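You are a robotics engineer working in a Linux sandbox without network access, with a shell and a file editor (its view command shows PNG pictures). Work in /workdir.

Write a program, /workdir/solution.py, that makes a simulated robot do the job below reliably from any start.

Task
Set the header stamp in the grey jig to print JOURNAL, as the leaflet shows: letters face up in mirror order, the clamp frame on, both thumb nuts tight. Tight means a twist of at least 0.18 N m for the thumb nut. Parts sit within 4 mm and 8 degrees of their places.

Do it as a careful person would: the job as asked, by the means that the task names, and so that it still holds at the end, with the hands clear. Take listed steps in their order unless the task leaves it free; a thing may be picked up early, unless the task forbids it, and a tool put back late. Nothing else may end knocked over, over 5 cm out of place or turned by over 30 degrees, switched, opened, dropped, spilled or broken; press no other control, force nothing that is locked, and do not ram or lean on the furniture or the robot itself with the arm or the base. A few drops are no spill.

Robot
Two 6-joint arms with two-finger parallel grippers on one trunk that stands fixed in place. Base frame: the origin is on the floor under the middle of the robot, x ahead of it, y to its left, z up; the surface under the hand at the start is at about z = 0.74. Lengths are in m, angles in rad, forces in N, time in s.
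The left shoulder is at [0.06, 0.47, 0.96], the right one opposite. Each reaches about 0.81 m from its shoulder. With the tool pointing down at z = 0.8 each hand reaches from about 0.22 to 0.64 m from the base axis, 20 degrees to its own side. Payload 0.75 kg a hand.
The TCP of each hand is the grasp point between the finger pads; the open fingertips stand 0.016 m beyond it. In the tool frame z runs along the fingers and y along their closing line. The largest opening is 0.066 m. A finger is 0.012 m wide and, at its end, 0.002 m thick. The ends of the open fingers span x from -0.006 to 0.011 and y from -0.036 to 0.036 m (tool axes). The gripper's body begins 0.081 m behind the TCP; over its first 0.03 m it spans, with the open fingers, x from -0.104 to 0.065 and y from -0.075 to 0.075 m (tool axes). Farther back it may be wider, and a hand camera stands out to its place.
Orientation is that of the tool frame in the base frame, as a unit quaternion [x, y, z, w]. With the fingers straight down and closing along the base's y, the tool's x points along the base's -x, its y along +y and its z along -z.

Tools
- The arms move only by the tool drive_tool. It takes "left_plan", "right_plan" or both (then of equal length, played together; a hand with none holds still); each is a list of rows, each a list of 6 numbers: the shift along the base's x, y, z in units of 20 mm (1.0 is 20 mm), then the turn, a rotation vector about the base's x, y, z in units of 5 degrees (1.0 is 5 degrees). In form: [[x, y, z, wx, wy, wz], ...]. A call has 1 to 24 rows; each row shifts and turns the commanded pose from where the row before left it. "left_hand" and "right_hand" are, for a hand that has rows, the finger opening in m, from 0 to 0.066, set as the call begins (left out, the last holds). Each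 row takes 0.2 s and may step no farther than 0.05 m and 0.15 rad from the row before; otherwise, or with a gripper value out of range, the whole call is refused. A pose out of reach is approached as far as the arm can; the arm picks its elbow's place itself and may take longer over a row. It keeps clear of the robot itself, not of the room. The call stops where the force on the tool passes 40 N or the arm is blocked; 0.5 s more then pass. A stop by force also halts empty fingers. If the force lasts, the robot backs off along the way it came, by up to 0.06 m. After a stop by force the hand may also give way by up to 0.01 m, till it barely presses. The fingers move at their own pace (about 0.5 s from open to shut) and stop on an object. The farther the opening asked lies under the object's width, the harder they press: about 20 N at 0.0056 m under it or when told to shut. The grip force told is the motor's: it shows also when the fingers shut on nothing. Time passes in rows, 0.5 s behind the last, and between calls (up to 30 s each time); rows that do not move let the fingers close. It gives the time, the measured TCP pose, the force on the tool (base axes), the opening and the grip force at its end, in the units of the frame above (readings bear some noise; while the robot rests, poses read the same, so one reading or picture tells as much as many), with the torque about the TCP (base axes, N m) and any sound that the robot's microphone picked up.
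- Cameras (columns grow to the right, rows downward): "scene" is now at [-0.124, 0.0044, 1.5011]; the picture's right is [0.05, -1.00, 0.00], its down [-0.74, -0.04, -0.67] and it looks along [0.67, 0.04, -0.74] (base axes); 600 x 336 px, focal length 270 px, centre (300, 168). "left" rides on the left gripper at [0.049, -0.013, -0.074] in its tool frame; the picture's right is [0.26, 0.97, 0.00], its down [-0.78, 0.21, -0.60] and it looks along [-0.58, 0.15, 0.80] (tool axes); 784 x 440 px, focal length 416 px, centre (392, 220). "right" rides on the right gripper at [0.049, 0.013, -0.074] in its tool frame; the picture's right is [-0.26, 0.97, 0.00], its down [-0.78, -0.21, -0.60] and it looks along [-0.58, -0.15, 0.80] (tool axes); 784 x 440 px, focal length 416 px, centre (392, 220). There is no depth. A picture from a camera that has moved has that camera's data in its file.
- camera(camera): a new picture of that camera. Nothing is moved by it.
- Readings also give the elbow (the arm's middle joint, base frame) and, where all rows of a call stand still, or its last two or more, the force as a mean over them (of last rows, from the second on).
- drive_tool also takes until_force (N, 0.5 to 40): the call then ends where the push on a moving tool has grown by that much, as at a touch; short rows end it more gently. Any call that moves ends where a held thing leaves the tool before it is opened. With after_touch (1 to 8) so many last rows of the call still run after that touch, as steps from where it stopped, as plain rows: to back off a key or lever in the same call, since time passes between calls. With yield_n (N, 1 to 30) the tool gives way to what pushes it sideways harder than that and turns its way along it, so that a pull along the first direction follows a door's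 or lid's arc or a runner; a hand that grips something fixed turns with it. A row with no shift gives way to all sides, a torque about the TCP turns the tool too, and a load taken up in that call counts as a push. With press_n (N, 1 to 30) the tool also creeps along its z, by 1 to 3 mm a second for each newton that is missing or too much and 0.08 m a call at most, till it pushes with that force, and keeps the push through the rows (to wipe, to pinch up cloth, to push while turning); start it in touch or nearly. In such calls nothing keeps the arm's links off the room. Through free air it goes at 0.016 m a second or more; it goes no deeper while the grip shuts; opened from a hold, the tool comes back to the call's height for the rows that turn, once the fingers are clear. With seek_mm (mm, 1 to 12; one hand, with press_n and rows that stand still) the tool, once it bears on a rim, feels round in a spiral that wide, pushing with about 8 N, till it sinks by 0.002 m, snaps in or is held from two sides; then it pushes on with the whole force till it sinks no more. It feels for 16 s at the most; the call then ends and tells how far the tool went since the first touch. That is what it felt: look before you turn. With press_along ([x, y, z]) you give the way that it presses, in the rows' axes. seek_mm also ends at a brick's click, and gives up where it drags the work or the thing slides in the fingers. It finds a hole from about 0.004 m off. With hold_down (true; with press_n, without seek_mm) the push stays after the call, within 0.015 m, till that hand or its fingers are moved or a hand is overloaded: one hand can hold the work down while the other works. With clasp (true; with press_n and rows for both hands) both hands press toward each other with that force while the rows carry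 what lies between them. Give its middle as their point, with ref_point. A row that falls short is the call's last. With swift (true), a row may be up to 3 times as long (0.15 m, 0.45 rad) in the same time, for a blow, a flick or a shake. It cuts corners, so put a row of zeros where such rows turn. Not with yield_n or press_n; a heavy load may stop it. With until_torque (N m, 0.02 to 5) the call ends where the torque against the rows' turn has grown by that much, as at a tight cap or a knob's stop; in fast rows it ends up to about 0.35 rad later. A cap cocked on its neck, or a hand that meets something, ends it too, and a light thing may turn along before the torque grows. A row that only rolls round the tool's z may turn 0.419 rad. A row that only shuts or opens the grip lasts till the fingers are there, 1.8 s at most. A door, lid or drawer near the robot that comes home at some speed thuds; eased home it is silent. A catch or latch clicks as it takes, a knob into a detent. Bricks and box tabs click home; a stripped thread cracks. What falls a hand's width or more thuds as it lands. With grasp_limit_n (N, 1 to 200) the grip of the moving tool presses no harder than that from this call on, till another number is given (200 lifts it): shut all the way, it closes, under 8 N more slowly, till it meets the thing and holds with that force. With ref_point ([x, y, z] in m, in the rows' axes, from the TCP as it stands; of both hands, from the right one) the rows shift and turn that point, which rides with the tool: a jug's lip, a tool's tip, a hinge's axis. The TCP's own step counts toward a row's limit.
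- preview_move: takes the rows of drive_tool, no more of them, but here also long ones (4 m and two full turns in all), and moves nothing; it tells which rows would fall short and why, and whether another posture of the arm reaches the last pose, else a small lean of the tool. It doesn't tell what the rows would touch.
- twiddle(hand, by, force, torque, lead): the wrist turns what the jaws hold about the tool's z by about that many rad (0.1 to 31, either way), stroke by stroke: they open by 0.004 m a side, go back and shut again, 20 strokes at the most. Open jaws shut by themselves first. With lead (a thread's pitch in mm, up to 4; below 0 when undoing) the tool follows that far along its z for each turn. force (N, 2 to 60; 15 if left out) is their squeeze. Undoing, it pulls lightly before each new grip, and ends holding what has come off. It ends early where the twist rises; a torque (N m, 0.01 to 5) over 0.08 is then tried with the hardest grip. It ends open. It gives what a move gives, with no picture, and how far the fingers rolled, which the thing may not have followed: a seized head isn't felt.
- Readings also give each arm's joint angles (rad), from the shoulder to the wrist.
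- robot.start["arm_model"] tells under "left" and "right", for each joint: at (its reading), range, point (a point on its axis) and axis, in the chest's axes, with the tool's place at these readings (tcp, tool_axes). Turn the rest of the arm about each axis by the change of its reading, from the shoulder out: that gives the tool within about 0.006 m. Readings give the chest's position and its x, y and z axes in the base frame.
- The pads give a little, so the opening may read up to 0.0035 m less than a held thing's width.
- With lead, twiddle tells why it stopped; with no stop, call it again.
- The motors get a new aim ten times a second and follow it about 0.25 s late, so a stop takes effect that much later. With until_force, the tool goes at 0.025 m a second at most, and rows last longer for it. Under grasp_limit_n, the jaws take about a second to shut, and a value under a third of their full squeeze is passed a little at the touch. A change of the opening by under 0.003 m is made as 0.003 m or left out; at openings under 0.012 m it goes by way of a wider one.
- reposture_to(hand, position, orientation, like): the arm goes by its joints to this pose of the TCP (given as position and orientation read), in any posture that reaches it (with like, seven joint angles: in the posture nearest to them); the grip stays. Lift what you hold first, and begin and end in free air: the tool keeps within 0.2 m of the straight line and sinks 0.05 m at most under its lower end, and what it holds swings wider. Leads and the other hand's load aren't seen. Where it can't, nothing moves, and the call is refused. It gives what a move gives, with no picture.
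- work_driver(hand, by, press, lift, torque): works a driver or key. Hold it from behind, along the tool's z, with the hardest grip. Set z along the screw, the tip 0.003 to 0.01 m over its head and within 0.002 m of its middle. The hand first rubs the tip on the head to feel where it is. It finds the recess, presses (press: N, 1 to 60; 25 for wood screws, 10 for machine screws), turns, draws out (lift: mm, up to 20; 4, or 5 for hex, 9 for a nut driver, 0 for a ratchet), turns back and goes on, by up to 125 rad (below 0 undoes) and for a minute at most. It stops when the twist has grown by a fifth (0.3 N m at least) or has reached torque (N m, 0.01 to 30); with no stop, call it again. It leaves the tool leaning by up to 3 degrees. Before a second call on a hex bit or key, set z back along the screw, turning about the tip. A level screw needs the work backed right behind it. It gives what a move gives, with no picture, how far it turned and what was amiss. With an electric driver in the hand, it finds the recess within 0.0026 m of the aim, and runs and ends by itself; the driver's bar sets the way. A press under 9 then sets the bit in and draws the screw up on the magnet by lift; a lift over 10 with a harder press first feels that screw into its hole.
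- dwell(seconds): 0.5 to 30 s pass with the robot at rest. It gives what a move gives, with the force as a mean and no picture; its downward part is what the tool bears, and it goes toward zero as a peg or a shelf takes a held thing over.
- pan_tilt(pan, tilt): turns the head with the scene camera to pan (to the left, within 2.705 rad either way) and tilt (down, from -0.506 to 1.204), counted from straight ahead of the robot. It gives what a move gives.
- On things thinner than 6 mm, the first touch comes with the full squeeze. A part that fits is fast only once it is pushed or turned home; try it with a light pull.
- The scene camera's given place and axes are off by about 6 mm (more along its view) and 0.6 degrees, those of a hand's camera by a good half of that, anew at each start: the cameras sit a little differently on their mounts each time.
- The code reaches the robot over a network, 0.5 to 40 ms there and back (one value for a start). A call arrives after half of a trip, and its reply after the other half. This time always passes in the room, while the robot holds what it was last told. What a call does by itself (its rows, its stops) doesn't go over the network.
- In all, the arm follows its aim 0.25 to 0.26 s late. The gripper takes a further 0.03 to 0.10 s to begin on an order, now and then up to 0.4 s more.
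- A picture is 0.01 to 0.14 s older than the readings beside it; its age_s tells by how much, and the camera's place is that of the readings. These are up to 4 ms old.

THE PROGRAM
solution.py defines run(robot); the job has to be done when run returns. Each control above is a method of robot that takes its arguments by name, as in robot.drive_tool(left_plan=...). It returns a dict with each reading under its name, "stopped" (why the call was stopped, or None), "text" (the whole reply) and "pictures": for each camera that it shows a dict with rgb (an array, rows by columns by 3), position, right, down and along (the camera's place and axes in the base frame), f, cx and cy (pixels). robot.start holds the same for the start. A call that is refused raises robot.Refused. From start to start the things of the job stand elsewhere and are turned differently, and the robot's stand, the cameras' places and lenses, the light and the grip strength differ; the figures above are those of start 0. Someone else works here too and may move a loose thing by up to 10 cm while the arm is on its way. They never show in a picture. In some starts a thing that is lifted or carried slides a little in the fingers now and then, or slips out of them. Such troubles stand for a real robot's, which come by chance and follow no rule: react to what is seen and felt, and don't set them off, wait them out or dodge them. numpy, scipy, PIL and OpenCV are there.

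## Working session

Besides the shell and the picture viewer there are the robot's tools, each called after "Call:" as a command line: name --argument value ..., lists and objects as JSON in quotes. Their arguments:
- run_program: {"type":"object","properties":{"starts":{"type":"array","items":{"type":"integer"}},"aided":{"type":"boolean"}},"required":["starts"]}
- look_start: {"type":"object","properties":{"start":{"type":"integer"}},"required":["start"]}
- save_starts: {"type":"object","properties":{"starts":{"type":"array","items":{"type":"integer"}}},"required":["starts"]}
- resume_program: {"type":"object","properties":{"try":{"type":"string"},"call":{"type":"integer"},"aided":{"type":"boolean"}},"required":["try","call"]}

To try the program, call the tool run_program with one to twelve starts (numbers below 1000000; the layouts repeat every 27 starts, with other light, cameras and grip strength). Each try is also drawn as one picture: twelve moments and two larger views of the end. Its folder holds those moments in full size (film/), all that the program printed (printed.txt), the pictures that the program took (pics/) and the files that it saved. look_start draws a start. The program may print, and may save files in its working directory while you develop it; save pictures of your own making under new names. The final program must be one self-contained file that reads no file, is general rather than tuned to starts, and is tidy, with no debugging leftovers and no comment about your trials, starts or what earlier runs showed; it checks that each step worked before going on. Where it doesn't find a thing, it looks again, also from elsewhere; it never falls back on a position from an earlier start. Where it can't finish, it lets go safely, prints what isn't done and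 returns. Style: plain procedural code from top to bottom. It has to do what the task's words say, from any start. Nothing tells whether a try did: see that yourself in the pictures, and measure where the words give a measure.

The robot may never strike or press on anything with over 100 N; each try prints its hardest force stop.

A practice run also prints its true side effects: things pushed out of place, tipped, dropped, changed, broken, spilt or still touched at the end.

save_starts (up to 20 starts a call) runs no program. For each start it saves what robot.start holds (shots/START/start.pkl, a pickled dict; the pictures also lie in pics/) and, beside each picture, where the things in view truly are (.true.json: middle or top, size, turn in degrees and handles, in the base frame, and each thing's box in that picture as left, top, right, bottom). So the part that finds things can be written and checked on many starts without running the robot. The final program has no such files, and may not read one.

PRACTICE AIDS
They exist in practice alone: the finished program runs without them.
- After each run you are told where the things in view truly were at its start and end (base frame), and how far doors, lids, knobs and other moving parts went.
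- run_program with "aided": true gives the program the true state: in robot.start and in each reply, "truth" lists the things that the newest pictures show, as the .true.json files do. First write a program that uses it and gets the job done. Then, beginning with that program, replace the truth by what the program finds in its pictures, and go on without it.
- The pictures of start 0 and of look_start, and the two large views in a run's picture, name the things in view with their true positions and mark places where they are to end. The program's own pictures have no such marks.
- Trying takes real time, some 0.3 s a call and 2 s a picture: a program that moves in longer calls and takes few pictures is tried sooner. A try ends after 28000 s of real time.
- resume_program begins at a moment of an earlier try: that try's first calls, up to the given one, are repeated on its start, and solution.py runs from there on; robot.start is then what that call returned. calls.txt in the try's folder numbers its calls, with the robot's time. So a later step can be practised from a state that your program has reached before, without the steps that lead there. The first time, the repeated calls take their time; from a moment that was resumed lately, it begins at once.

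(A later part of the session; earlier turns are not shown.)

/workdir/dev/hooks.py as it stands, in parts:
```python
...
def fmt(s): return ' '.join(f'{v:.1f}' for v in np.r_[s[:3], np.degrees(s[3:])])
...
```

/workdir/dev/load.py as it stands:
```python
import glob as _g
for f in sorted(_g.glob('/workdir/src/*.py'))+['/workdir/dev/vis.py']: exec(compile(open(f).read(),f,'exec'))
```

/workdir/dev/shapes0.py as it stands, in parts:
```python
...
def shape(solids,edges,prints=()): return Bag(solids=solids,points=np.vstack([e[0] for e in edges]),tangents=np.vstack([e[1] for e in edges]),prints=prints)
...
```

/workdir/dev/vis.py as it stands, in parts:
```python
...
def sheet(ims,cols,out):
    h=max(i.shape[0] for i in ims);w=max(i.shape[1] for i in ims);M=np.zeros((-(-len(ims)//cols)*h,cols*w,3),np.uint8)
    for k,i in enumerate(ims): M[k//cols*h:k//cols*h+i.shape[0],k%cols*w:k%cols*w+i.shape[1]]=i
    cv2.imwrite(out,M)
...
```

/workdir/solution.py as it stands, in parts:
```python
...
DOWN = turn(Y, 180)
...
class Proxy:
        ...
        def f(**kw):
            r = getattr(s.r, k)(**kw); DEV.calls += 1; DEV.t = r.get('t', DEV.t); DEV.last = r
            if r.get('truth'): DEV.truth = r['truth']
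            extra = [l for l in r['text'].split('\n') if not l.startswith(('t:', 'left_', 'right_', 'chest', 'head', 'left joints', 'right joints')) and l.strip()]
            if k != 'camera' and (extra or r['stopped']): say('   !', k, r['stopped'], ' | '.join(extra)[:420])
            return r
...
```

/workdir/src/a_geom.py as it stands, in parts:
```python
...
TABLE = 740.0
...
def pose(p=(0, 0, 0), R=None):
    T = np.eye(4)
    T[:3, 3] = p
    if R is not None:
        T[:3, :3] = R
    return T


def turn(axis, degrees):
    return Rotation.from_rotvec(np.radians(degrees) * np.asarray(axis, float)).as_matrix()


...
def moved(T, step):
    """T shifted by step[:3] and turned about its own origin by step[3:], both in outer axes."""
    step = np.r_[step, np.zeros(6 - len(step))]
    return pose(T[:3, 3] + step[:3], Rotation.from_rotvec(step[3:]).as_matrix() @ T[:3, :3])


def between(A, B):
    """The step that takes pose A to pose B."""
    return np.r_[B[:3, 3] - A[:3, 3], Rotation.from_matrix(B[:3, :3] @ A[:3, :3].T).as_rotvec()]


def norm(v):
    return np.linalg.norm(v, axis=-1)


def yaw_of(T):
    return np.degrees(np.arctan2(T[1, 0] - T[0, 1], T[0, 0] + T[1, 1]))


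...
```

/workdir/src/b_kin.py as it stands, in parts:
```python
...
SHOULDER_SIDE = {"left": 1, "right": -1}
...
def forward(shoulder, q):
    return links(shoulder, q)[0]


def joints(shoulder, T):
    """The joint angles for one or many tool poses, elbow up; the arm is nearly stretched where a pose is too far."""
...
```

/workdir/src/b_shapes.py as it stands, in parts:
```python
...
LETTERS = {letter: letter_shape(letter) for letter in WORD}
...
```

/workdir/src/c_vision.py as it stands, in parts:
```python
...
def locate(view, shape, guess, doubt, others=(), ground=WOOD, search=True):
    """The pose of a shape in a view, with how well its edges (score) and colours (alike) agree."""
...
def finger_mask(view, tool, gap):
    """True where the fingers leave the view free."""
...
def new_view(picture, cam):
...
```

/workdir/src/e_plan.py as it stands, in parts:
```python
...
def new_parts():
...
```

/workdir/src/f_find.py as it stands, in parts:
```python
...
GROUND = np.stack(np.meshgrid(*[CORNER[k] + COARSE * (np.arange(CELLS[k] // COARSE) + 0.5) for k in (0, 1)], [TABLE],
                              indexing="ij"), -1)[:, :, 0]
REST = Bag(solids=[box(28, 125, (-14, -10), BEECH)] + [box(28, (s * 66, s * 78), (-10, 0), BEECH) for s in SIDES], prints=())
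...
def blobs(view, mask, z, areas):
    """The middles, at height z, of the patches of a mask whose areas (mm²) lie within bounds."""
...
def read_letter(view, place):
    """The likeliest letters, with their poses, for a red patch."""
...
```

```bash
cd /workdir && cat > /tmp/j1.py <<'E'
exec(open('/workdir/dev/load.py').read())
L=pickle.load(open('runs/007_start15/log.pkl','rb'))
for h in ('left','right'):
    print(h); sh=np.array([60,470*SHOULDER_SIDE[h],960.])
    A=[l for l in L if l['h']==h]
    print(A[0]['q'])
    for a,b in zip(A,A[1:]):
        if not b['tag'].startswith(('rep')) and not (h=='right' and b['tag'].startswith(('j2','ab'))): continue
        e=between(forward(sh,b['c']),b['tool'])
        qa,qb=joints(sh,a['tool']),joints(sh,b['tool'])
        print(b['tag'],round(b['r']['t']-a['r']['t'],1),'dc',np.round((b['c']-a['c'])*1e3).astype(int),'dq',np.round((qb-qa)*1e3).astype(int),'q-c',np.round((qb-b['c'])*1e3).astype(int),fmt(e)[:3].round(1))
print(L[-1]['r']['text'])
E
python3 /tmp/j1.py | sed 's/  */ /g' | head -270
```

```text
left
[-0.51 0.29 1.88 0. 0.98 -0.51]
rep10 0.8 dc [ 0 5 -10 0 9 0] dq [-1 1 -3 0 2 -3] q-c [ 4 5 13 0 -4 0] [-3.6 3.8 -4.8]
rep10 1.5 dc [ 0 5 -10 0 9 0] dq [ 0 2 -5 -2 2 1] q-c [ 4 2 19 -2 -11 1] [-4. 3.5 -5. ]
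rep10 1.4 dc [ 0 5 -10 0 9 0] dq [ -1 11 -20 1 23 1] q-c [ 3 8 9 -1 3 2] [-3.8 3.4 -5. ]
rep10 1.5 dc [ 0 5 -10 0 9 0] dq [-1 4 -8 0 4 -1] q-c [ 3 7 11 -1 -2 1] [-3.6 3. -5.1]
rep10 1.5 dc [ 0 5 -10 0 9 0] dq [ 0 2 -3 0 1 0] q-c [ 3 3 18 -1 -9 1] [-4.3 3.4 -5.4]
rep10 1.5 dc [ 0 5 -10 0 9 0] dq [ 0 2 -6 1 2 -1] q-c [ 2 0 22 0 -16 0] [-4.1 3.4 -5.3]
rep10 1.5 dc [ 0 5 -10 0 9 0] dq [ 0 12 -21 0 25 0] q-c [ 2 7 12 1 0 0] [-4.1 3.3 -5.4]
rep10 1.5 dc [ 0 5 -10 0 9 0] dq [ 0 1 -8 0 7 0] q-c [ 2 3 14 1 -3 0] [-4. 3.2 -4.4]
rep10 1.4 dc [ 0 5 -10 0 9 0] dq [ 0 2 -3 0 0 0] q-c [ 1 1 21 1 -11 -1] [-4.7 3.4 -5.2]
rep10 1.5 dc [ 0 5 -10 0 9 0] dq [ 1 11 -20 -1 23 -1] q-c [ 2 7 11 0 2 -2] [-4.2 3.2 -5. ]
rep-10 1.5 dc [ 0 -5 10 0 -9 0] dq [ 0 0 0 -3 -8 2] q-c [ 2 11 1 -3 3 0] [-1.8 1.4 -4.6]
rep-10 1.5 dc [ 0 -5 10 0 -9 0] dq [ 1 0 5 0 -6 1] q-c [ 3 17 -4 -3 7 0] [-1.3 1.4 -5.5]
rep-10 1.5 dc [ 0 -5 10 0 -9 0] dq [-1 1 6 2 -6 -2] q-c [ 2 23 -8 -1 10 -1] [-1.1 1.4 -6.8]
rep-10 1.4 dc [ 0 -5 10 0 -9 0] dq [ -1 -1 18 0 -17 3] q-c [ 1 27 0 -1 1 2] [ -2.9 2.1 -10.4]
rep-10 1.5 dc [ 0 -5 10 0 -9 0] dq [ 0 -3 10 0 -7 0] q-c [ 2 29 0 -1 3 2] [ -3.4 2.4 -11.1]
rep-10 1.5 dc [ 0 -5 10 0 -9 0] dq [-1 -2 2 1 -2 -1] q-c [ 1 32 -8 0 10 1] [ -2.3 1.8 -10.5]
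rep-10 1.5 dc [ 0 -5 10 0 -9 0] dq [ 0 -10 20 0 -21 0] q-c [ 1 27 2 0 -2 1] [ -3. 2. -10.6]
rep-10 1.5 dc [ 0 -5 10 0 -9 0] dq [-1 -4 8 0 -4 -1] q-c [ 0 28 0 0 3 0] [ -3.4 2. -10.6]
rep-10 1.5 dc [ 0 -5 10 0 -9 0] dq [ 0 -2 6 0 -3 0] q-c [ 1 31 -5 0 9 1] [ -3.1 2. -10.5]
rep-10 1.4 dc [ 0 -5 10 0 -9 0] dq [ 0 -10 16 1 -19 -3] q-c [ 1 26 1 1 -1 -2] [-2.8 1.9 -9.9]
right
[ 0.74 0.82 1.03 0.28 1.1 -0.93]
ab1 0.8 dc [ 0 45 -90 0 81 0] dq [ 0 45 -90 -1 78 -2] q-c [ 2 6 18 -4 -4 3] [-3.6 -2.8 -9.7]
ab1 0.7 dc [ 0 -45 90 0 -81 0] dq [ -1 -10 70 2 -71 -2] q-c [ 1 41 -2 -2 6 0] [ -4.2 -3.5 -24.3]
ab1 0.7 dc [ 0 45 -90 0 81 0] dq [ 1 6 -62 -1 64 0] q-c [ 2 3 26 -3 -10 1] [ -3.9 -3.2 -10.1]
ab1 0.8 dc [ 0 -45 90 0 -81 0] dq [ 0 -3 56 0 -60 0] q-c [ 2 45 -8 -3 11 1] [ -4.2 -3. -24.6]
ab1 0.7 dc [ 0 45 -90 0 81 0] dq [ 1 3 -58 -2 59 1] q-c [ 2 4 24 -5 -11 2] [-3.4 -2.8 -9.9]
ab1 0.7 dc [ 0 -45 90 0 -81 0] dq [ -1 -7 63 3 -63 -5] q-c [ 1 42 -4 -2 6 -3] [ -4.1 -3. -23.9]
ab1 0.8 dc [ 0 45 -90 0 81 0] dq [ 0 4 -57 -1 61 3] q-c [ 2 1 29 -3 -14 0] [-3.9 -3.2 -9.9]
ab1 0.7 dc [ 0 -45 90 0 -81 0] dq [ 0 -3 55 -2 -61 3] q-c [ 2 42 -5 -5 6 3] [ -3.8 -2.8 -23.9]
ab5 1.7 dc [ 0 45 -90 0 81 0] dq [ -1 13 -74 0 75 2] q-c [ 1 11 11 -5 0 4] [ -3. -2.8 -10.4]
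ab5 1.6 dc [ 0 -45 90 0 -81 0] dq [ 0 -15 76 0 -75 -5] q-c [ 1 40 -3 -4 6 -1] [ -3.9 -3.3 -23.5]
ab5 1.5 dc [ 0 45 -90 0 81 0] dq [ 0 9 -62 3 65 -1] q-c [ 1 4 25 -1 -10 -2] [ -3.9 -3.1 -10.4]
ab5 1.5 dc [ 0 -45 90 0 -81 0] dq [ 0 -8 63 -6 -67 5] q-c [ 2 41 -2 -7 4 3] [ -3.7 -3.5 -24. ]
ab5 1.6 dc [ 0 45 -90 0 81 0] dq [ 0 10 -71 5 76 -1] q-c [ 1 6 17 -2 -1 2] [-3.9 -3.1 -9.4]
ab5 1.5 dc [ 0 -45 90 0 -81 0] dq [ 0 -7 64 -1 -67 -2] q-c [ 2 44 -9 -3 13 0] [ -4.3 -3. -23.6]
ab5 1.5 dc [ 0 45 -90 0 81 0] dq [ -1 5 -58 0 57 0] q-c [ 1 4 24 -3 -11 0] [ -3.1 -3.1 -10. ]
ab5 1.6 dc [ 0 -45 90 0 -81 0] dq [ 0 -6 61 3 -61 -2] q-c [ 1 43 -5 0 9 -3] [ -4.3 -3. -24. ]
j2 0.8 dc [0 0 3 0 0 0] dq [-1 2 -2 2 2 -1] q-c [ 1 7 7 0 -2 4] [-1.9 -1.5 -6.2]
j2 1.0 dc [0 0 3 0 0 0] dq [ 0 -1 10 -1 -7 -5] q-c [ 1 5 14 -1 -9 -1] [-2.2 -2.2 -7.6]
j2 0.7 dc [0 0 3 0 0 0] dq [ 0 2 -2 -1 4 0] q-c [ 1 7 9 -2 -5 -1] [-2. -1.9 -7.2]
j2 0.7 dc [0 0 3 0 0 0] dq [ 0 0 1 0 -1 0] q-c [ 1 7 7 -2 -5 -1] [-1.5 -1.3 -6.4]
j2 0.8 dc [0 0 3 0 0 0] dq [ 0 6 3 -3 13 3] q-c [ 1 13 7 -5 7 2] [ -3.9 -3.7 -10.4]
j2 0.7 dc [0 0 3 0 0 0] dq [0 0 0 0 0 0] q-c [ 1 13 4 -5 7 2] [-3.2 -3.1 -9.4]
j2 0.7 dc [0 0 3 0 0 0] dq [ 0 0 0 0 -2 -1] q-c [ 1 13 1 -4 5 1] [-2.3 -2.3 -8.6]
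j2 0.7 dc [0 0 3 0 0 0] dq [-1 0 4 1 -4 -2] q-c [ 0 13 2 -4 1 0] [-1.8 -2.2 -8.7]
j2 0.8 dc [0 0 3 0 0 0] dq [ 0 -1 3 0 0 0] q-c [ 1 12 2 -4 2 0] [-1.8 -2. -8. ]
j2 0.8 dc [0 0 3 0 0 0] dq [ 0 0 1 0 -1 0] q-c [ 1 12 0 -4 1 0] [-1.3 -1.4 -7.3]
j2 0.7 dc [0 0 3 0 0 0] dq [ 0 1 3 -1 2 2] q-c [ 1 13 0 -4 3 1] [-1.6 -1.9 -7.9]
j2 1.0 dc [0 0 3 0 0 0] dq [0 0 4 0 0 1] q-c [ 0 13 1 -4 2 2] [-1.8 -2.2 -8.2]
j2 0.7 dc [0 0 3 0 0 0] dq [ 0 0 1 0 -1 0] q-c [ 1 13 -1 -4 1 2] [-1.3 -1.6 -7.4]
j2 0.9 dc [0 0 3 0 0 0] dq [ 0 0 6 0 -1 -2] q-c [ 1 12 2 -4 0 0] [-1.8 -2. -8.1]
j2 0.8 dc [ 0 0 -3 0 0 0] dq [0 0 0 0 0 0] q-c [ 1 13 5 -4 0 -1] [-2.4 -2.6 -9.2]
j2 0.7 dc [ 0 0 -3 0 0 0] dq [ 0 1 -3 1 8 0] q-c [ 0 14 5 -3 8 0] [ -3.8 -3.6 -10.2]
j2 0.7 dc [ 0 0 -3 0 0 0] dq [ 0 1 -4 -1 3 1] q-c [ 1 15 4 -4 11 1] [ -4.1 -3.8 -10.3]
j2 0.9 dc [ 0 0 -3 0 0 0] dq [ 0 -1 0 -1 -7 2] q-c [ 0 14 7 -5 4 4] [ -3.2 -3.6 -10.4]
j2 0.7 dc [ 0 0 -3 0 0 0] dq [ 0 0 -3 -1 3 1] q-c [ 0 14 6 -6 7 5] [ -3.6 -4. -10.4]
j2 0.9 dc [ 0 0 -3 0 0 0] dq [-1 1 -5 1 -2 -2] q-c [ 0 15 5 -5 5 3] [ -2.9 -3.5 -10.4]
j2 0.8 dc [ 0 0 -3 0 0 0] dq [ 1 -1 2 -3 -1 3] q-c [ 1 14 10 -7 4 6] [ -3.7 -4.2 -11.4]
j2 0.7 dc [ 0 0 -3 0 0 0] dq [-1 2 -7 2 7 -1] q-c [ 0 16 6 -6 11 5] [ -4.1 -4.4 -11.6]
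j2 0.8 dc [ 0 0 -3 0 0 0] dq [ 1 -2 3 2 -13 -2] q-c [ 1 14 12 -3 -3 3] [ -3.7 -3.4 -12.1]
j2 0.8 dc [ 0 0 -3 0 0 0] dq [0 0 0 0 0 0] q-c [ 1 14 15 -3 -3 3] [ -4.3 -4. -13. ]
j2 0.7 dc [ 0 0 -3 0 0 0] dq [-1 1 -4 2 7 -3] q-c [ 1 15 14 -2 4 0] [ -5.4 -4.8 -13.8]
j2 0.7 dc [ 0 0 -3 0 0 0] dq [ 0 0 -8 -3 3 3] q-c [ 1 16 9 -5 7 3] [ -4.7 -4.3 -12.7]
j2 0.8 dc [ 0 0 -3 0 0 0] dq [ 0 0 -8 -2 2 -2] q-c [ 1 16 4 -7 9 1] [ -3.8 -3.6 -11.4]
j2 0.8 dc [ 0 0 -3 0 0 0] dq [-1 0 -2 1 -6 4] q-c [ 0 16 5 -6 3 5] [ -2.6 -3.4 -11.4]
rep10 1.5 dc [ 0 5 -10 0 9 0] dq [-1 3 -6 -1 7 0] q-c [ 4 15 10 -5 1 2] [ -5. -2.4 -12.5]
rep10 1.5 dc [ 0 5 -10 0 9 0] dq [ 0 0 -1 0 1 0] q-c [ 4 11 18 -5 -7 2] [ -4.9 -2.8 -12.3]
rep10 1.5 dc [ 0 5 -10 0 9 0] dq [ -2 2 -12 5 13 -3] q-c [ 2 8 16 0 -3 0] [-4.6 -2.6 -9.8]
rep10 1.5 dc [ 0 5 -10 0 9 0] dq [ 0 0 -1 0 0 0] q-c [ 2 3 26 0 -12 0] [-4.6 -3.1 -9.8]
rep10 1.4 dc [ 0 5 -10 0 9 0] dq [ 0 8 -17 -3 17 4] q-c [ 2 6 19 -3 -4 3] [-4.5 -3.1 -9.5]
rep10 1.5 dc [ 0 5 -10 0 9 0] dq [ 0 1 -1 0 1 0] q-c [ 2 1 28 -3 -12 3] [-4.6 -3.4 -9.5]
rep10 1.5 dc [ 0 5 -10 0 9 0] dq [ 0 12 -25 1 24 -2] q-c [ 2 8 13 -1 2 2] [-4.5 -2.8 -9.2]
rep10 1.5 dc [ 0 5 -10 0 9 0] dq [ 0 3 -4 -3 3 2] q-c [ 2 7 18 -4 -4 4] [-4.3 -3.2 -9.9]
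rep10 1.5 dc [ 0 5 -10 0 9 0] dq [-1 -1 1 3 -2 -2] q-c [ 1 1 30 -1 -15 1] [-4.2 -3.5 -9.8]
rep10 1.4 dc [ 0 5 -10 0 9 0] dq [ 0 13 -29 -1 27 1] q-c [ 2 10 11 -3 3 2] [-4. -3. -9.4]
rep-10 1.5 dc [ 0 -5 10 0 -9 0] dq [ 0 0 1 1 -4 -2] q-c [ 2 14 2 -2 8 0] [-3.5 -2.2 -9.3]
rep-10 1.5 dc [ 0 -5 10 0 -9 0] dq [ 0 0 1 -1 -7 1] q-c [ 2 19 -8 -3 10 1] [-2.4 -1.1 -9.4]
rep-10 1.5 dc [ 0 -5 10 0 -9 0] dq [-1 1 11 1 -9 -1] q-c [ 1 25 -7 -2 10 0] [ -2.9 -1.8 -13.1]
rep-10 1.5 dc [ 0 -5 10 0 -9 0] dq [ 0 -1 3 0 -2 -1] q-c [ 1 29 -15 -2 17 -1] [ -3. -1.6 -13.3]
rep-10 1.5 dc [ 0 -5 10 0 -9 0] dq [ 0 1 19 -1 -16 3] q-c [ 1 35 -6 -3 10 2] [ -4.1 -3.2 -19.3]
rep-10 1.5 dc [ 0 -5 10 0 -9 0] dq [ 0 -2 16 -2 -17 0] q-c [ 1 38 0 -5 2 2] [ -4.4 -4. -23. ]
rep-10 1.4 dc [ 0 -5 10 0 -9 0] dq [ 0 -2 4 1 -4 -1] q-c [ 1 41 -6 -4 8 1] [ -4.4 -3.6 -22.8]
rep-10 1.5 dc [ 0 -5 10 0 -9 0] dq [ 0 -3 8 0 -3 2] q-c [ 2 43 -8 -4 13 3] [ -5.2 -3.8 -23.5]
rep-10 1.5 dc [ 0 -5 10 0 -9 0] dq [ 0 -9 22 -1 -25 0] q-c [ 2 39 4 -5 -2 3] [ -4.6 -4.1 -24.3]
rep-10 1.5 dc [ 0 -5 10 0 -9 0] dq [-1 -2 4 3 -3 -3] q-c [ 1 42 -2 -2 3 0] [ -4.5 -3.7 -24. ]
t: 217.1
left_position: [0.387, 0.2876, 0.8316]
left_orientation: [-0.001, 1.0, 0.012, -0.021]
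left_ft_force: [9.0, -5.0, -2.8]
left_wrist_torque: [0.19, 0.23, -0.03]
left_finger_gap: 0.0659
left_grasp_force: 0.1
left_joint angles: [0.51, 0.333, 0.0, 1.936, 0.0, 0.922, 0.51]
left_elbow: [0.195, 0.395, 1.2241]
right_position: [0.4563, -0.0391, 0.811]
right_orientation: [-0.693, 0.705, 0.121, 0.09]
right_ft_force: [12.8, 11.9, -4.0]
right_wrist_torque: [-0.17, 0.11, 0.06]
right_finger_gap: 0.0659
right_grasp_force: 0.1
right_joint angles: [0.744, 0.876, 0.0, 1.049, 0.284, 1.059, -0.93]
right_elbow: [0.2581, -0.288, 1.1061]
chest position: [-0.0001, -0.0001, 0.96]
chest axes: [[1.0, 0.0, 0.0], [0.0, 1.0, 0.0], [0.0, 0.0, 1.0]]
head pan, tilt: [0.119, 0.764]
```

```bash
cd /workdir && cat > dev/e5.py <<'E'
import pickle
LOG=[]
def reading(arm,r):
    arm.tool=pose(np.array(r[arm.name+'_position'])*1000,Rotation.from_quat(r[arm.name+'_orientation']).as_matrix());arm.q=joints(arm.shoulder,arm.tool)
def send(robot,arms,f,tag):
    plans={}
    for arm in arms:
        rows=[]
        for T in f(arm):
            s=between(arm.aim,T);rows.append(list(s[:3]/20)+list(np.degrees(s[3:])/5));arm.aim=T
        plans[arm.name+'_plan']=rows
    r=robot.drive_tool(**plans)
    for arm in arms:
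        reading(arm,r);LOG.append(dict(tag=tag,h=arm.name,aim=arm.aim,tool=arm.tool,goal=arm.goal,t=r['t']))
    if 'reach' in r['text'] or r['stopped']: print(tag,r['stopped'],[l for l in r['text'].split('\n') if 'reach' in l])
def lin(A,B,n): return [moved(A,between(A,B)*k/n) for k in range(1,n+1)]
def run(robot):
    arms=[];rng=np.random.default_rng(1)
    for h,s in SHOULDER_SIDE.items():
        arm=Bag(name=h,s=s,shoulder=np.array([60,470*s,960.]));arms.append(arm)
        T=pose((520,170*s,880),turn(Z,-90*s)@DOWN)
        r=robot.reposture_to(hand=h,position=list(T[:3,3]/1000),orientation=list(Rotation.from_matrix(T[:3,:3]).as_quat()));arm.aim=T;reading(arm,r)
    for trial in range(36):
        kind=trial%4
        for a in arms:
            a.goal=pose((rng.uniform(500,545),a.s*rng.uniform(150,200),rng.uniform(835,850)),turn(X,-a.s*rng.uniform(0,22))@turn(Z,-90*a.s+rng.uniform(-5,5))@DOWN)
            q=joints(a.shoulder,a.goal);a.c=forward(a.shoulder,q+np.array([0,-.008,-.006,0,0,0]))
        send(robot,arms,lambda a:lin(a.aim,moved(a.c,[-10,0,30]),5),'go')
        for it in range(4):
            if kind==0: path=lambda a:[moved(a.c,d) for d in ([-10,0,28],[-10,0,28],[-5,0,16],[0,0,6],[0,0,0])]
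            if kind==1: path=lambda a:[moved(a.c,d) for d in ([-12,0,28],[-12,0,28],[-6,0,14],[-3,0,7],[0,0,0])]
            if kind==2: path=lambda a:[moved(a.c,d) for d in ([0,0,28],[0,0,28],[0,0,14],[0,0,7],[0,0,0])]
            if kind==3: path=lambda a:[moved(a.c,d) for d in ([12,0,28],[12,0,28],[6,0,14],[3,0,7],[0,0,0])]
            send(robot,arms,path,f'k{kind}_{it}')
            if it<3:
                for a in arms: a.c=moved(a.c,between(a.tool,a.goal)*(1 if it==0 else .7)*np.array([1,1,1,.5,.5,.5]))
        for it in range(2):
            for a in arms: a.goal=moved(a.goal,-4*Z);a.c=moved(a.c,-4*Z)
            send(robot,arms,lambda a:[a.c],f'k{kind}_d{it}')
    pickle.dump(LOG,open('log.pkl','wb'))
E
(cat src/a_geom.py src/b_kin.py; echo 'DOWN=turn(Y,180)'; cat dev/e5.py) > solution.py
cat > /tmp/j2.py <<'E'
exec(open('/workdir/dev/load.py').read())
L=pickle.load(open(sys.argv[1]+'/log.pkl','rb'))
for tag in sorted({l['tag'] for l in L}):
    if tag=='go':continue
    E=[]
    for l in L:
        if l['tag']==tag:
            s=SHOULDER_SIDE[l['h']];e=between(l['goal'],l['tool']);E.append(np.r_[e[:3],np.degrees(e[3:])]*[1,s,1,s,1,s])
    E=np.array(E);print(tag,len(E),'mean',E.mean(0).round(2),'rms',np.sqrt((E**2).mean(0)).round(2),'max',np.abs(E).max(0).round(1))
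E
```

```text
(no output)
```

Call:
run_program --starts '[6]' --aided true

```text
start 6: the program ran to its end; ended at 330 s after 254 calls; force stops 0; side effects: none; picture: runs/009_start6/film.png
truly, at the start (base frame, m): letter block middle [0.447, 0.274, 0.76], turned -94.0 degrees; letter block middle [0.466, -0.181, 0.76], turned -83.0 degrees; letter block middle [0.532, -0.173, 0.76], turned -83.0 degrees; letter block middle [0.472, -0.231, 0.76], turned -83.0 degrees; letter block middle [0.513, 0.27, 0.76], turned -94.0 degrees; letter block middle [0.45, 0.324, 0.76], turned -94.0 degrees; letter block middle [0.516, 0.32, 0.76], turned -94.0 degrees; clamp frame middle [0.544, 0.04, 0.758], turned -89.0 degrees; thumb nut middle [0.65, 0.261, 0.746], turned 170.0 degrees; header stamp block middle [0.465, 0.02, 0.772], turned -90.0 degrees; teal type tray middle [0.481, 0.297, 0.745], turned -94.0 degrees; frame rest middle [0.544, 0.04, 0.747], turned -89.0 degrees; blue type tray middle [0.502, -0.202, 0.745], turned -83.0 degrees
truly, at the end (base frame, m): letter block middle [0.447, 0.274, 0.76], turned -94.0 degrees; letter block middle [0.466, -0.181, 0.76], turned -83.0 degrees; letter block middle [0.532, -0.173, 0.76], turned -83.0 degrees; letter block middle [0.472, -0.231, 0.76], turned -83.0 degrees; letter block middle [0.513, 0.27, 0.76], turned -94.0 degrees; letter block middle [0.45, 0.324, 0.76], turned -94.0 degrees; letter block middle [0.516, 0.32, 0.76], turned -94.0 degrees; clamp frame middle [0.544, 0.04, 0.758], turned -89.0 degrees; thumb nut middle [0.65, 0.261, 0.746], turned 170.0 degrees; thumb nut middle [0.648, 0.186, 0.746], turned -3.0 degrees; blue type tray middle [0.502, -0.202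, 0.745], turned -83.0 degrees; teal type tray middle [0.481, 0.297, 0.745], turned -94.0 degrees; frame rest middle [0.544, 0.04, 0.747], turned -89.0 degrees; header stamp block middle [0.465, 0.02, 0.772], turned -90.0 degrees; nib section middle [0.485, -0.47, 0.784], turned 90.0 degrees; header stamp leaflet middle [0.801, 0.05, 0.873], turned -91.0 degrees
```

```bash
cd /workdir && python3 /tmp/j2.py runs/009_start6
```

```text
k0_0 18 mean [-2.32 -0.13 -1.27  0.28  0.29  0.03] rms [2.42 0.63 1.75 0.3  0.31 0.17] max [3.8 1.3 3.9 0.5 0.5 0.3]
k0_1 18 mean [-0.12 -0.16 -0.44  0.26  0.25 -0.03] rms [0.95 0.85 1.32 0.29 0.29 0.12] max [2.  1.6 2.5 0.5 0.5 0.2]
k0_2 18 mean [ 0.33  0.17  0.12  0.15  0.1  -0.02] rms [0.82 0.72 0.99 0.19 0.2  0.11] max [2.2 1.1 2.3 0.4 0.3 0.2]
k0_3 18 mean [ 0.05  0.17  0.08  0.12  0.06 -0.02] rms [0.72 0.69 0.79 0.15 0.19 0.14] max [1.5 1.7 1.3 0.3 0.4 0.3]
k0_d0 18 mean [ 1.27 -0.45  1.15 -0.01 -0.16 -0.04] rms [1.53 0.83 1.64 0.11 0.27 0.16] max [2.7 1.7 3.2 0.2 0.6 0.3]
k0_d1 18 mean [ 2.07 -0.78  2.39 -0.12 -0.34 -0.03] rms [2.26 1.06 2.66 0.18 0.4  0.15] max [3.9 1.8 4.6 0.4 0.8 0.3]
k1_0 18 mean [-3.31  0.15 -2.37  0.42  0.51  0.03] rms [3.39 1.11 2.65 0.46 0.52 0.17] max [4.7 3.1 4.4 0.8 0.7 0.3]
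k1_1 18 mean [-0.16  0.02 -0.06  0.22  0.28 -0.03] rms [0.68 0.77 0.77 0.25 0.31 0.17] max [1.8 1.8 1.9 0.4 0.5 0.4]
k1_2 18 mean [ 0.37 -0.03  0.04  0.13  0.14 -0.05] rms [0.78 0.66 0.66 0.17 0.21 0.15] max [1.9 1.6 1.1 0.4 0.6 0.3]
k1_3 18 mean [ 0.05 -0.03  0.12  0.06  0.06 -0.02] rms [0.97 0.62 0.72 0.1  0.16 0.12] max [2.3 1.6 1.8 0.3 0.3 0.3]
k1_d0 18 mean [ 1.44 -0.58  1.7  -0.07 -0.21 -0.  ] rms [1.77 0.88 1.95 0.13 0.3  0.12] max [3.2 1.6 3.3 0.3 0.6 0.2]
k1_d1 18 mean [ 2.45 -0.99  2.83 -0.17 -0.41 -0.02] rms [2.68 1.17 3.13 0.22 0.49 0.13] max [4.5 2.  5.2 0.4 0.9 0.4]
k2_0 18 mean [ 0.8  -1.49  1.91  0.05 -0.27  0.08] rms [1.13 1.74 2.23 0.16 0.29 0.21] max [2.5 3.3 3.8 0.3 0.5 0.5]
k2_1 18 mean [-0.2   0.07  0.21  0.02 -0.12 -0.06] rms [0.76 0.7  0.83 0.13 0.17 0.12] max [1.6 1.2 1.8 0.3 0.3 0.2]
k2_2 18 mean [ 0.07  0.13 -0.11  0.03 -0.08  0.02] rms [0.5  0.81 0.91 0.12 0.15 0.14] max [1.1 2.1 2.7 0.3 0.3 0.3]
k2_3 18 mean [ 0.35  0.05 -0.13 -0.   -0.05  0.02] rms [0.67 0.47 0.65 0.13 0.12 0.17] max [1.5 0.9 1.3 0.3 0.2 0.4]
k2_d0 18 mean [ 0.2   0.15 -0.17 -0.01 -0.04  0.04] rms [0.7  0.4  0.63 0.12 0.13 0.19] max [1.3 0.8 1.1 0.3 0.2 0.4]
k2_d1 18 mean [ 0.16  0.14 -0.15 -0.03 -0.01  0.03] rms [0.56 0.41 0.88 0.13 0.12 0.17] max [1.2 1.1 2.1 0.3 0.2 0.4]
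k3_0 18 mean [ 1.34  0.69 -1.75  0.26  0.05  0.23] rms [1.67 1.12 4.5  0.33 0.43 0.25] max [ 2.8  1.9 11.6  0.8  1.   0.4]
k3_1 18 mean [-0.32  0.55 -3.26  0.31  0.25  0.15] rms [0.96 0.85 3.73 0.39 0.45 0.19] max [2.5 1.7 8.1 0.9 1.  0.3]
k3_2 18 mean [-0.34  0.43 -2.31  0.29  0.32  0.04] rms [1.14 0.91 3.27 0.35 0.47 0.1 ] max [1.9 1.7 7.6 0.8 1.1 0.3]
k3_3 18 mean [ 0.04 -0.1  -0.74  0.21  0.25 -0.  ] rms [0.73 0.79 1.59 0.28 0.32 0.11] max [1.3 1.4 3.2 0.6 0.7 0.2]
k3_d0 18 mean [ 0.19 -0.26  1.78  0.08  0.01 -0.  ] rms [0.7  0.82 2.15 0.19 0.21 0.12] max [1.5 1.8 3.5 0.4 0.5 0.3]
k3_d1 18 mean [ 0.46 -0.56  3.59  0.02 -0.13  0.01] rms [0.77 1.   3.81 0.16 0.22 0.13] max [1.8 1.8 6.  0.4 0.4 0.3]
```

```bash
cd /workdir && ls runs/008_start6/pics | head -8; python3 - <<'E'
exec(open('/workdir/dev/load.py').read())
f=sorted(glob.glob('runs/008_start6/pics/*scene.png'));print(f)
cv2.imwrite('v/a.png',cv2.resize(cv2.imread(f[-1]),None,fx=2,fy=2,interpolation=cv2.INTER_CUBIC))
V=pickle.load(open('runs/008_start6/views.pkl','rb'))
ims=[]
for v in V:
    if 47<=v.call<=118:
        im=cv2.resize(v.rgb[:,:,::-1],None,fx=.5,fy=.5,interpolation=cv2.INTER_AREA).copy();cv2.putText(im,str(v.call),(3,14),0,.5,(0,255,255),1);ims.append(im)
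sheet(ims[:12],3,'v/b.png')
E
```

```text
000_left.json
000_left.png
000_right.json
000_right.png
000_scene.json
000_scene.png
008_scene.json
008_scene.png
['runs/008_start6/pics/000_scene.png', 'runs/008_start6/pics/008_scene.png', 'runs/008_start6/pics/061_scene.png']
```

View /workdir/v/a.png

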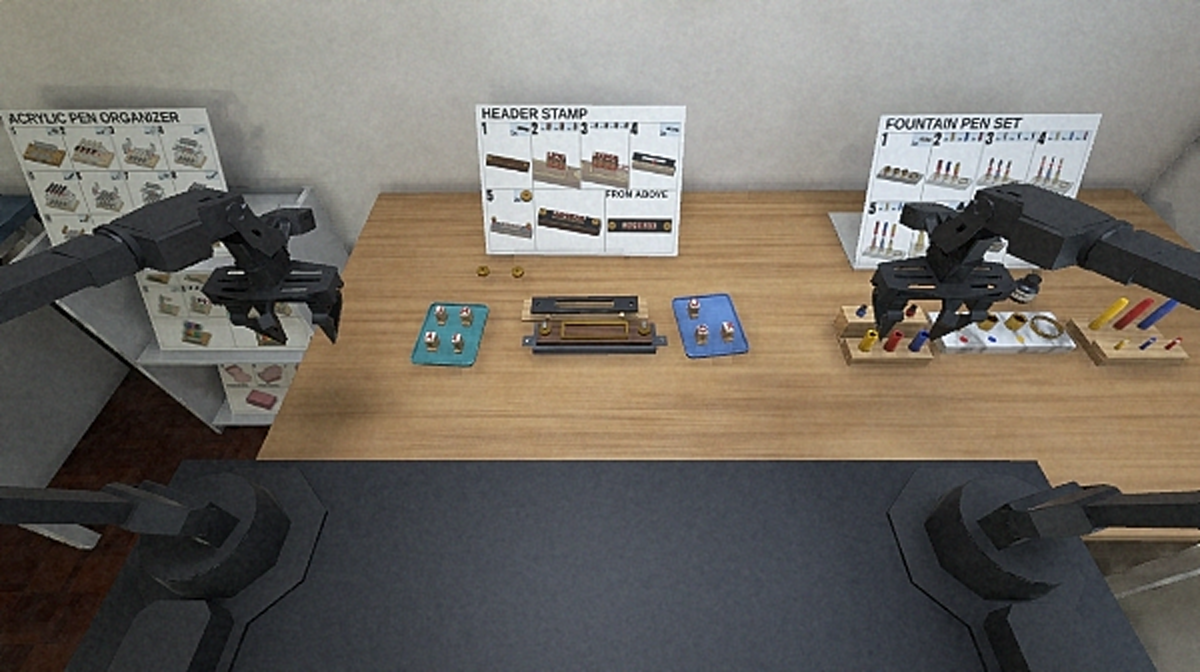

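View /workdir/v/b.png

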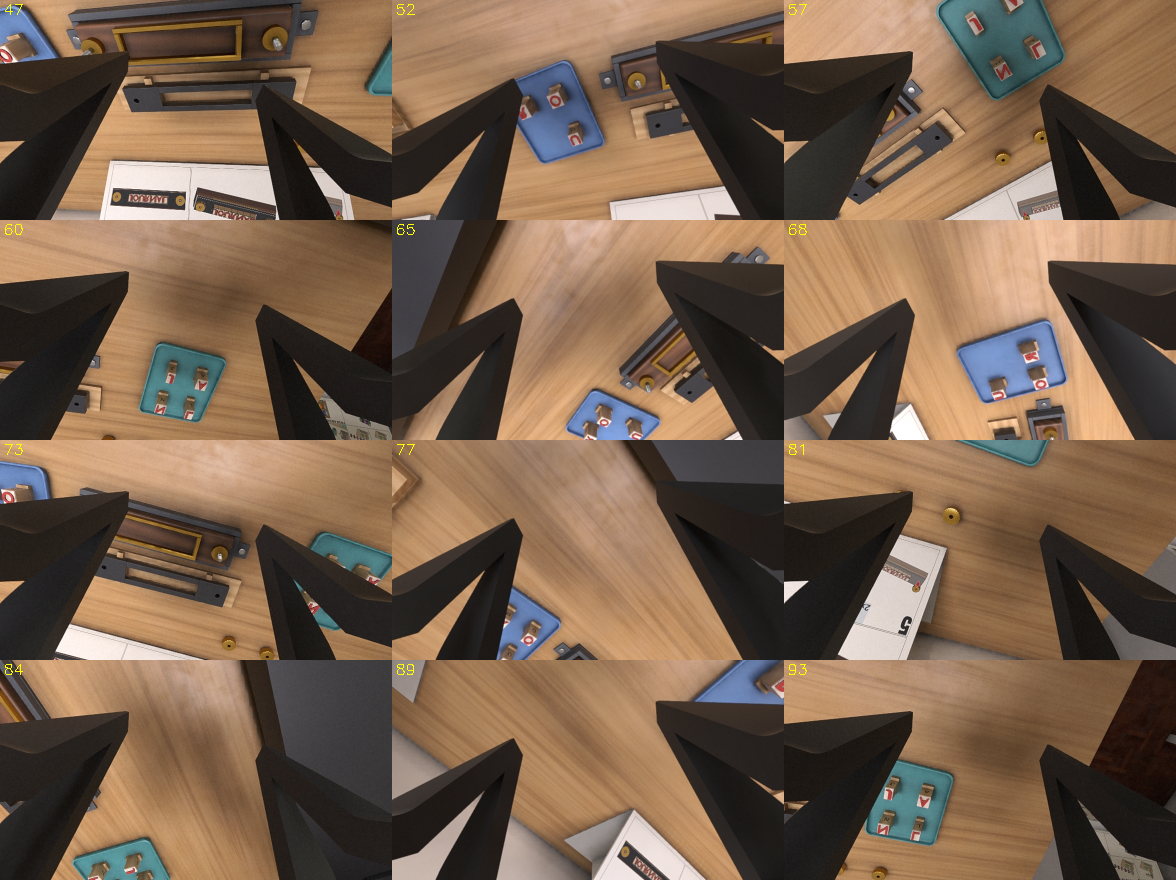

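```bash
cd /workdir && cat >> dev/vis.py <<'E'
def load_world(f):
    s=pickle.load(open(f,'rb'));w=Bag(parts=new_parts(),**{k:s[k] for k in ('stamp','sights','arms','doubt')},rests=[(REST,T) for T in s['rests']])
    w.bare=np.unpackbits(s['bare'])[:GROUND[...,0].size].reshape(GROUND.shape[:2])>0
    for n,d in s['parts'].items(): vars(w.parts[n]).update(d)
    return w
def mkview(v):
    view=new_view(dict(rgb=v.rgb,f=v.f,cx=v.centre[0]+.5,cy=v.centre[1]+.5),v.cam);view.free=finger_mask(view,v.tool,v.gap);return view
E
python3 - <<'E'
exec(open('/workdir/dev/load.py').read())
V=pickle.load(open('runs/008_start6/views.pkl','rb'))
w=load_world('runs/008_start6/state_118.pkl')
loose=np.diag(np.r_[2.5, 2.5, 2.5, 0.01, 0.01, 0.1] ** 2)
for v in V:
    if v.call not in (52,57,60,68,93): continue
    view=mkview(v);colours=view.colours[0]
    wood = np.median(colours[view.free & (colours[..., 2] > 0.15)], 0)
    for place in blobs(view, colours[..., 1] > wood[1] + 0.38, TABLE + 35, (10, 400)):
        out=[]
        for worth,letter,T in read_letter(view,place):
            fit=locate(view, LETTERS[letter], T, loose, (), None, False);out.append(f'{letter} {worth:.2f} yaw {yaw_of(fit.pose):.0f} s {fit.score:.2f} a {fit.alike:.2f} n {fit.count}')
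        print(v.call,place.round(),round(norm(place-view.cam[:3,3])),out)
E
```

```text
52 [ 474. -180.  775.] 284 ['O 0.81 yaw 8 s 0.84 a 0.77 n 142', 'O 0.77 yaw -77 s 0.59 a 0.56 n 142']
52 [ 539. -171.  775.] 309 ['U 0.76 yaw 4 s 0.73 a 0.65 n 153', 'O 0.66 yaw 11 s 0.56 a 0.40 n 143']
57 [459. 325. 775.] 266 ['J 0.58 yaw 13 s 0.52 a 0.66 n 56', 'A 0.54 yaw -3 s 0.90 a 0.82 n 55']
57 [452. 277. 775.] 261 ['J 0.85 yaw -3 s 0.92 a 0.88 n 90', 'L 0.68 yaw -168 s 0.47 a 0.58 n 105']
57 [519. 320. 775.] 277 ['L 0.79 yaw -3 s 0.84 a 0.81 n 144', 'J 0.64 yaw -13 s 0.42 a 0.38 n 134']
57 [519. 272. 775.] 273 ['N 0.86 yaw -2 s 0.83 a 0.83 n 140', 'A 0.66 yaw -22 s 0.49 a 0.52 n 144']
57 [766. 159. 775.] 435 ['J 0.63 yaw -21 s 0.41 a 0.48 n 121', 'L 0.55 yaw -180 s 0.34 a 0.36 n 134']
60 [454. 279. 775.] 333 ['J 0.81 yaw -3 s 0.86 a 0.74 n 132', 'L 0.65 yaw -173 s 0.56 a 0.44 n 103']
60 [456. 327. 775.] 342 ['A 0.79 yaw -3 s 0.82 a 0.71 n 139', 'R 0.69 yaw -2 s 0.56 a 0.52 n 150']
60 [520. 273. 775.] 377 ['N 0.82 yaw -3 s 0.79 a 0.72 n 164', 'A 0.64 yaw -24 s 0.52 a 0.45 n 147']
60 [521. 321. 775.] 384 ['L 0.74 yaw -3 s 0.80 a 0.64 n 140', 'J 0.62 yaw 157 s 0.49 a 0.45 n 134']
68 [ 480. -230.  775.] 300 ['R 0.77 yaw 8 s 0.81 a 0.72 n 135', 'A 0.66 yaw 5 s 0.51 a 0.33 n 139']
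68 [ 473. -178.  775.] 332 ['O 0.85 yaw 9 s 0.85 a 0.72 n 138', 'O 0.84 yaw -87 s 0.63 a 0.59 n 120']
68 [ 537. -168.  775.] 341 ['U 0.77 yaw 8 s 0.77 a 0.64 n 148', 'O 0.65 yaw 7 s 0.71 a 0.58 n 142']
93 [456. 278. 775.] 327 ['L 0.61 yaw -2 s 0.35 a 0.52 n 98', 'J 0.60 yaw 158 s 0.42 a 0.27 n 114']
93 [457. 326. 775.] 320 ['A 0.83 yaw -4 s 0.90 a 0.76 n 148', 'R 0.72 yaw -4 s 0.64 a 0.52 n 146']
93 [521. 271. 775.] 368 ['N 0.81 yaw -2 s 0.82 a 0.72 n 167', 'U 0.61 yaw -2 s 0.73 a 0.53 n 147']
93 [522. 319. 775.] 362 ['L 0.80 yaw -4 s 0.85 a 0.74 n 130', 'J 0.66 yaw 163 s 0.48 a 0.54 n 130']
```

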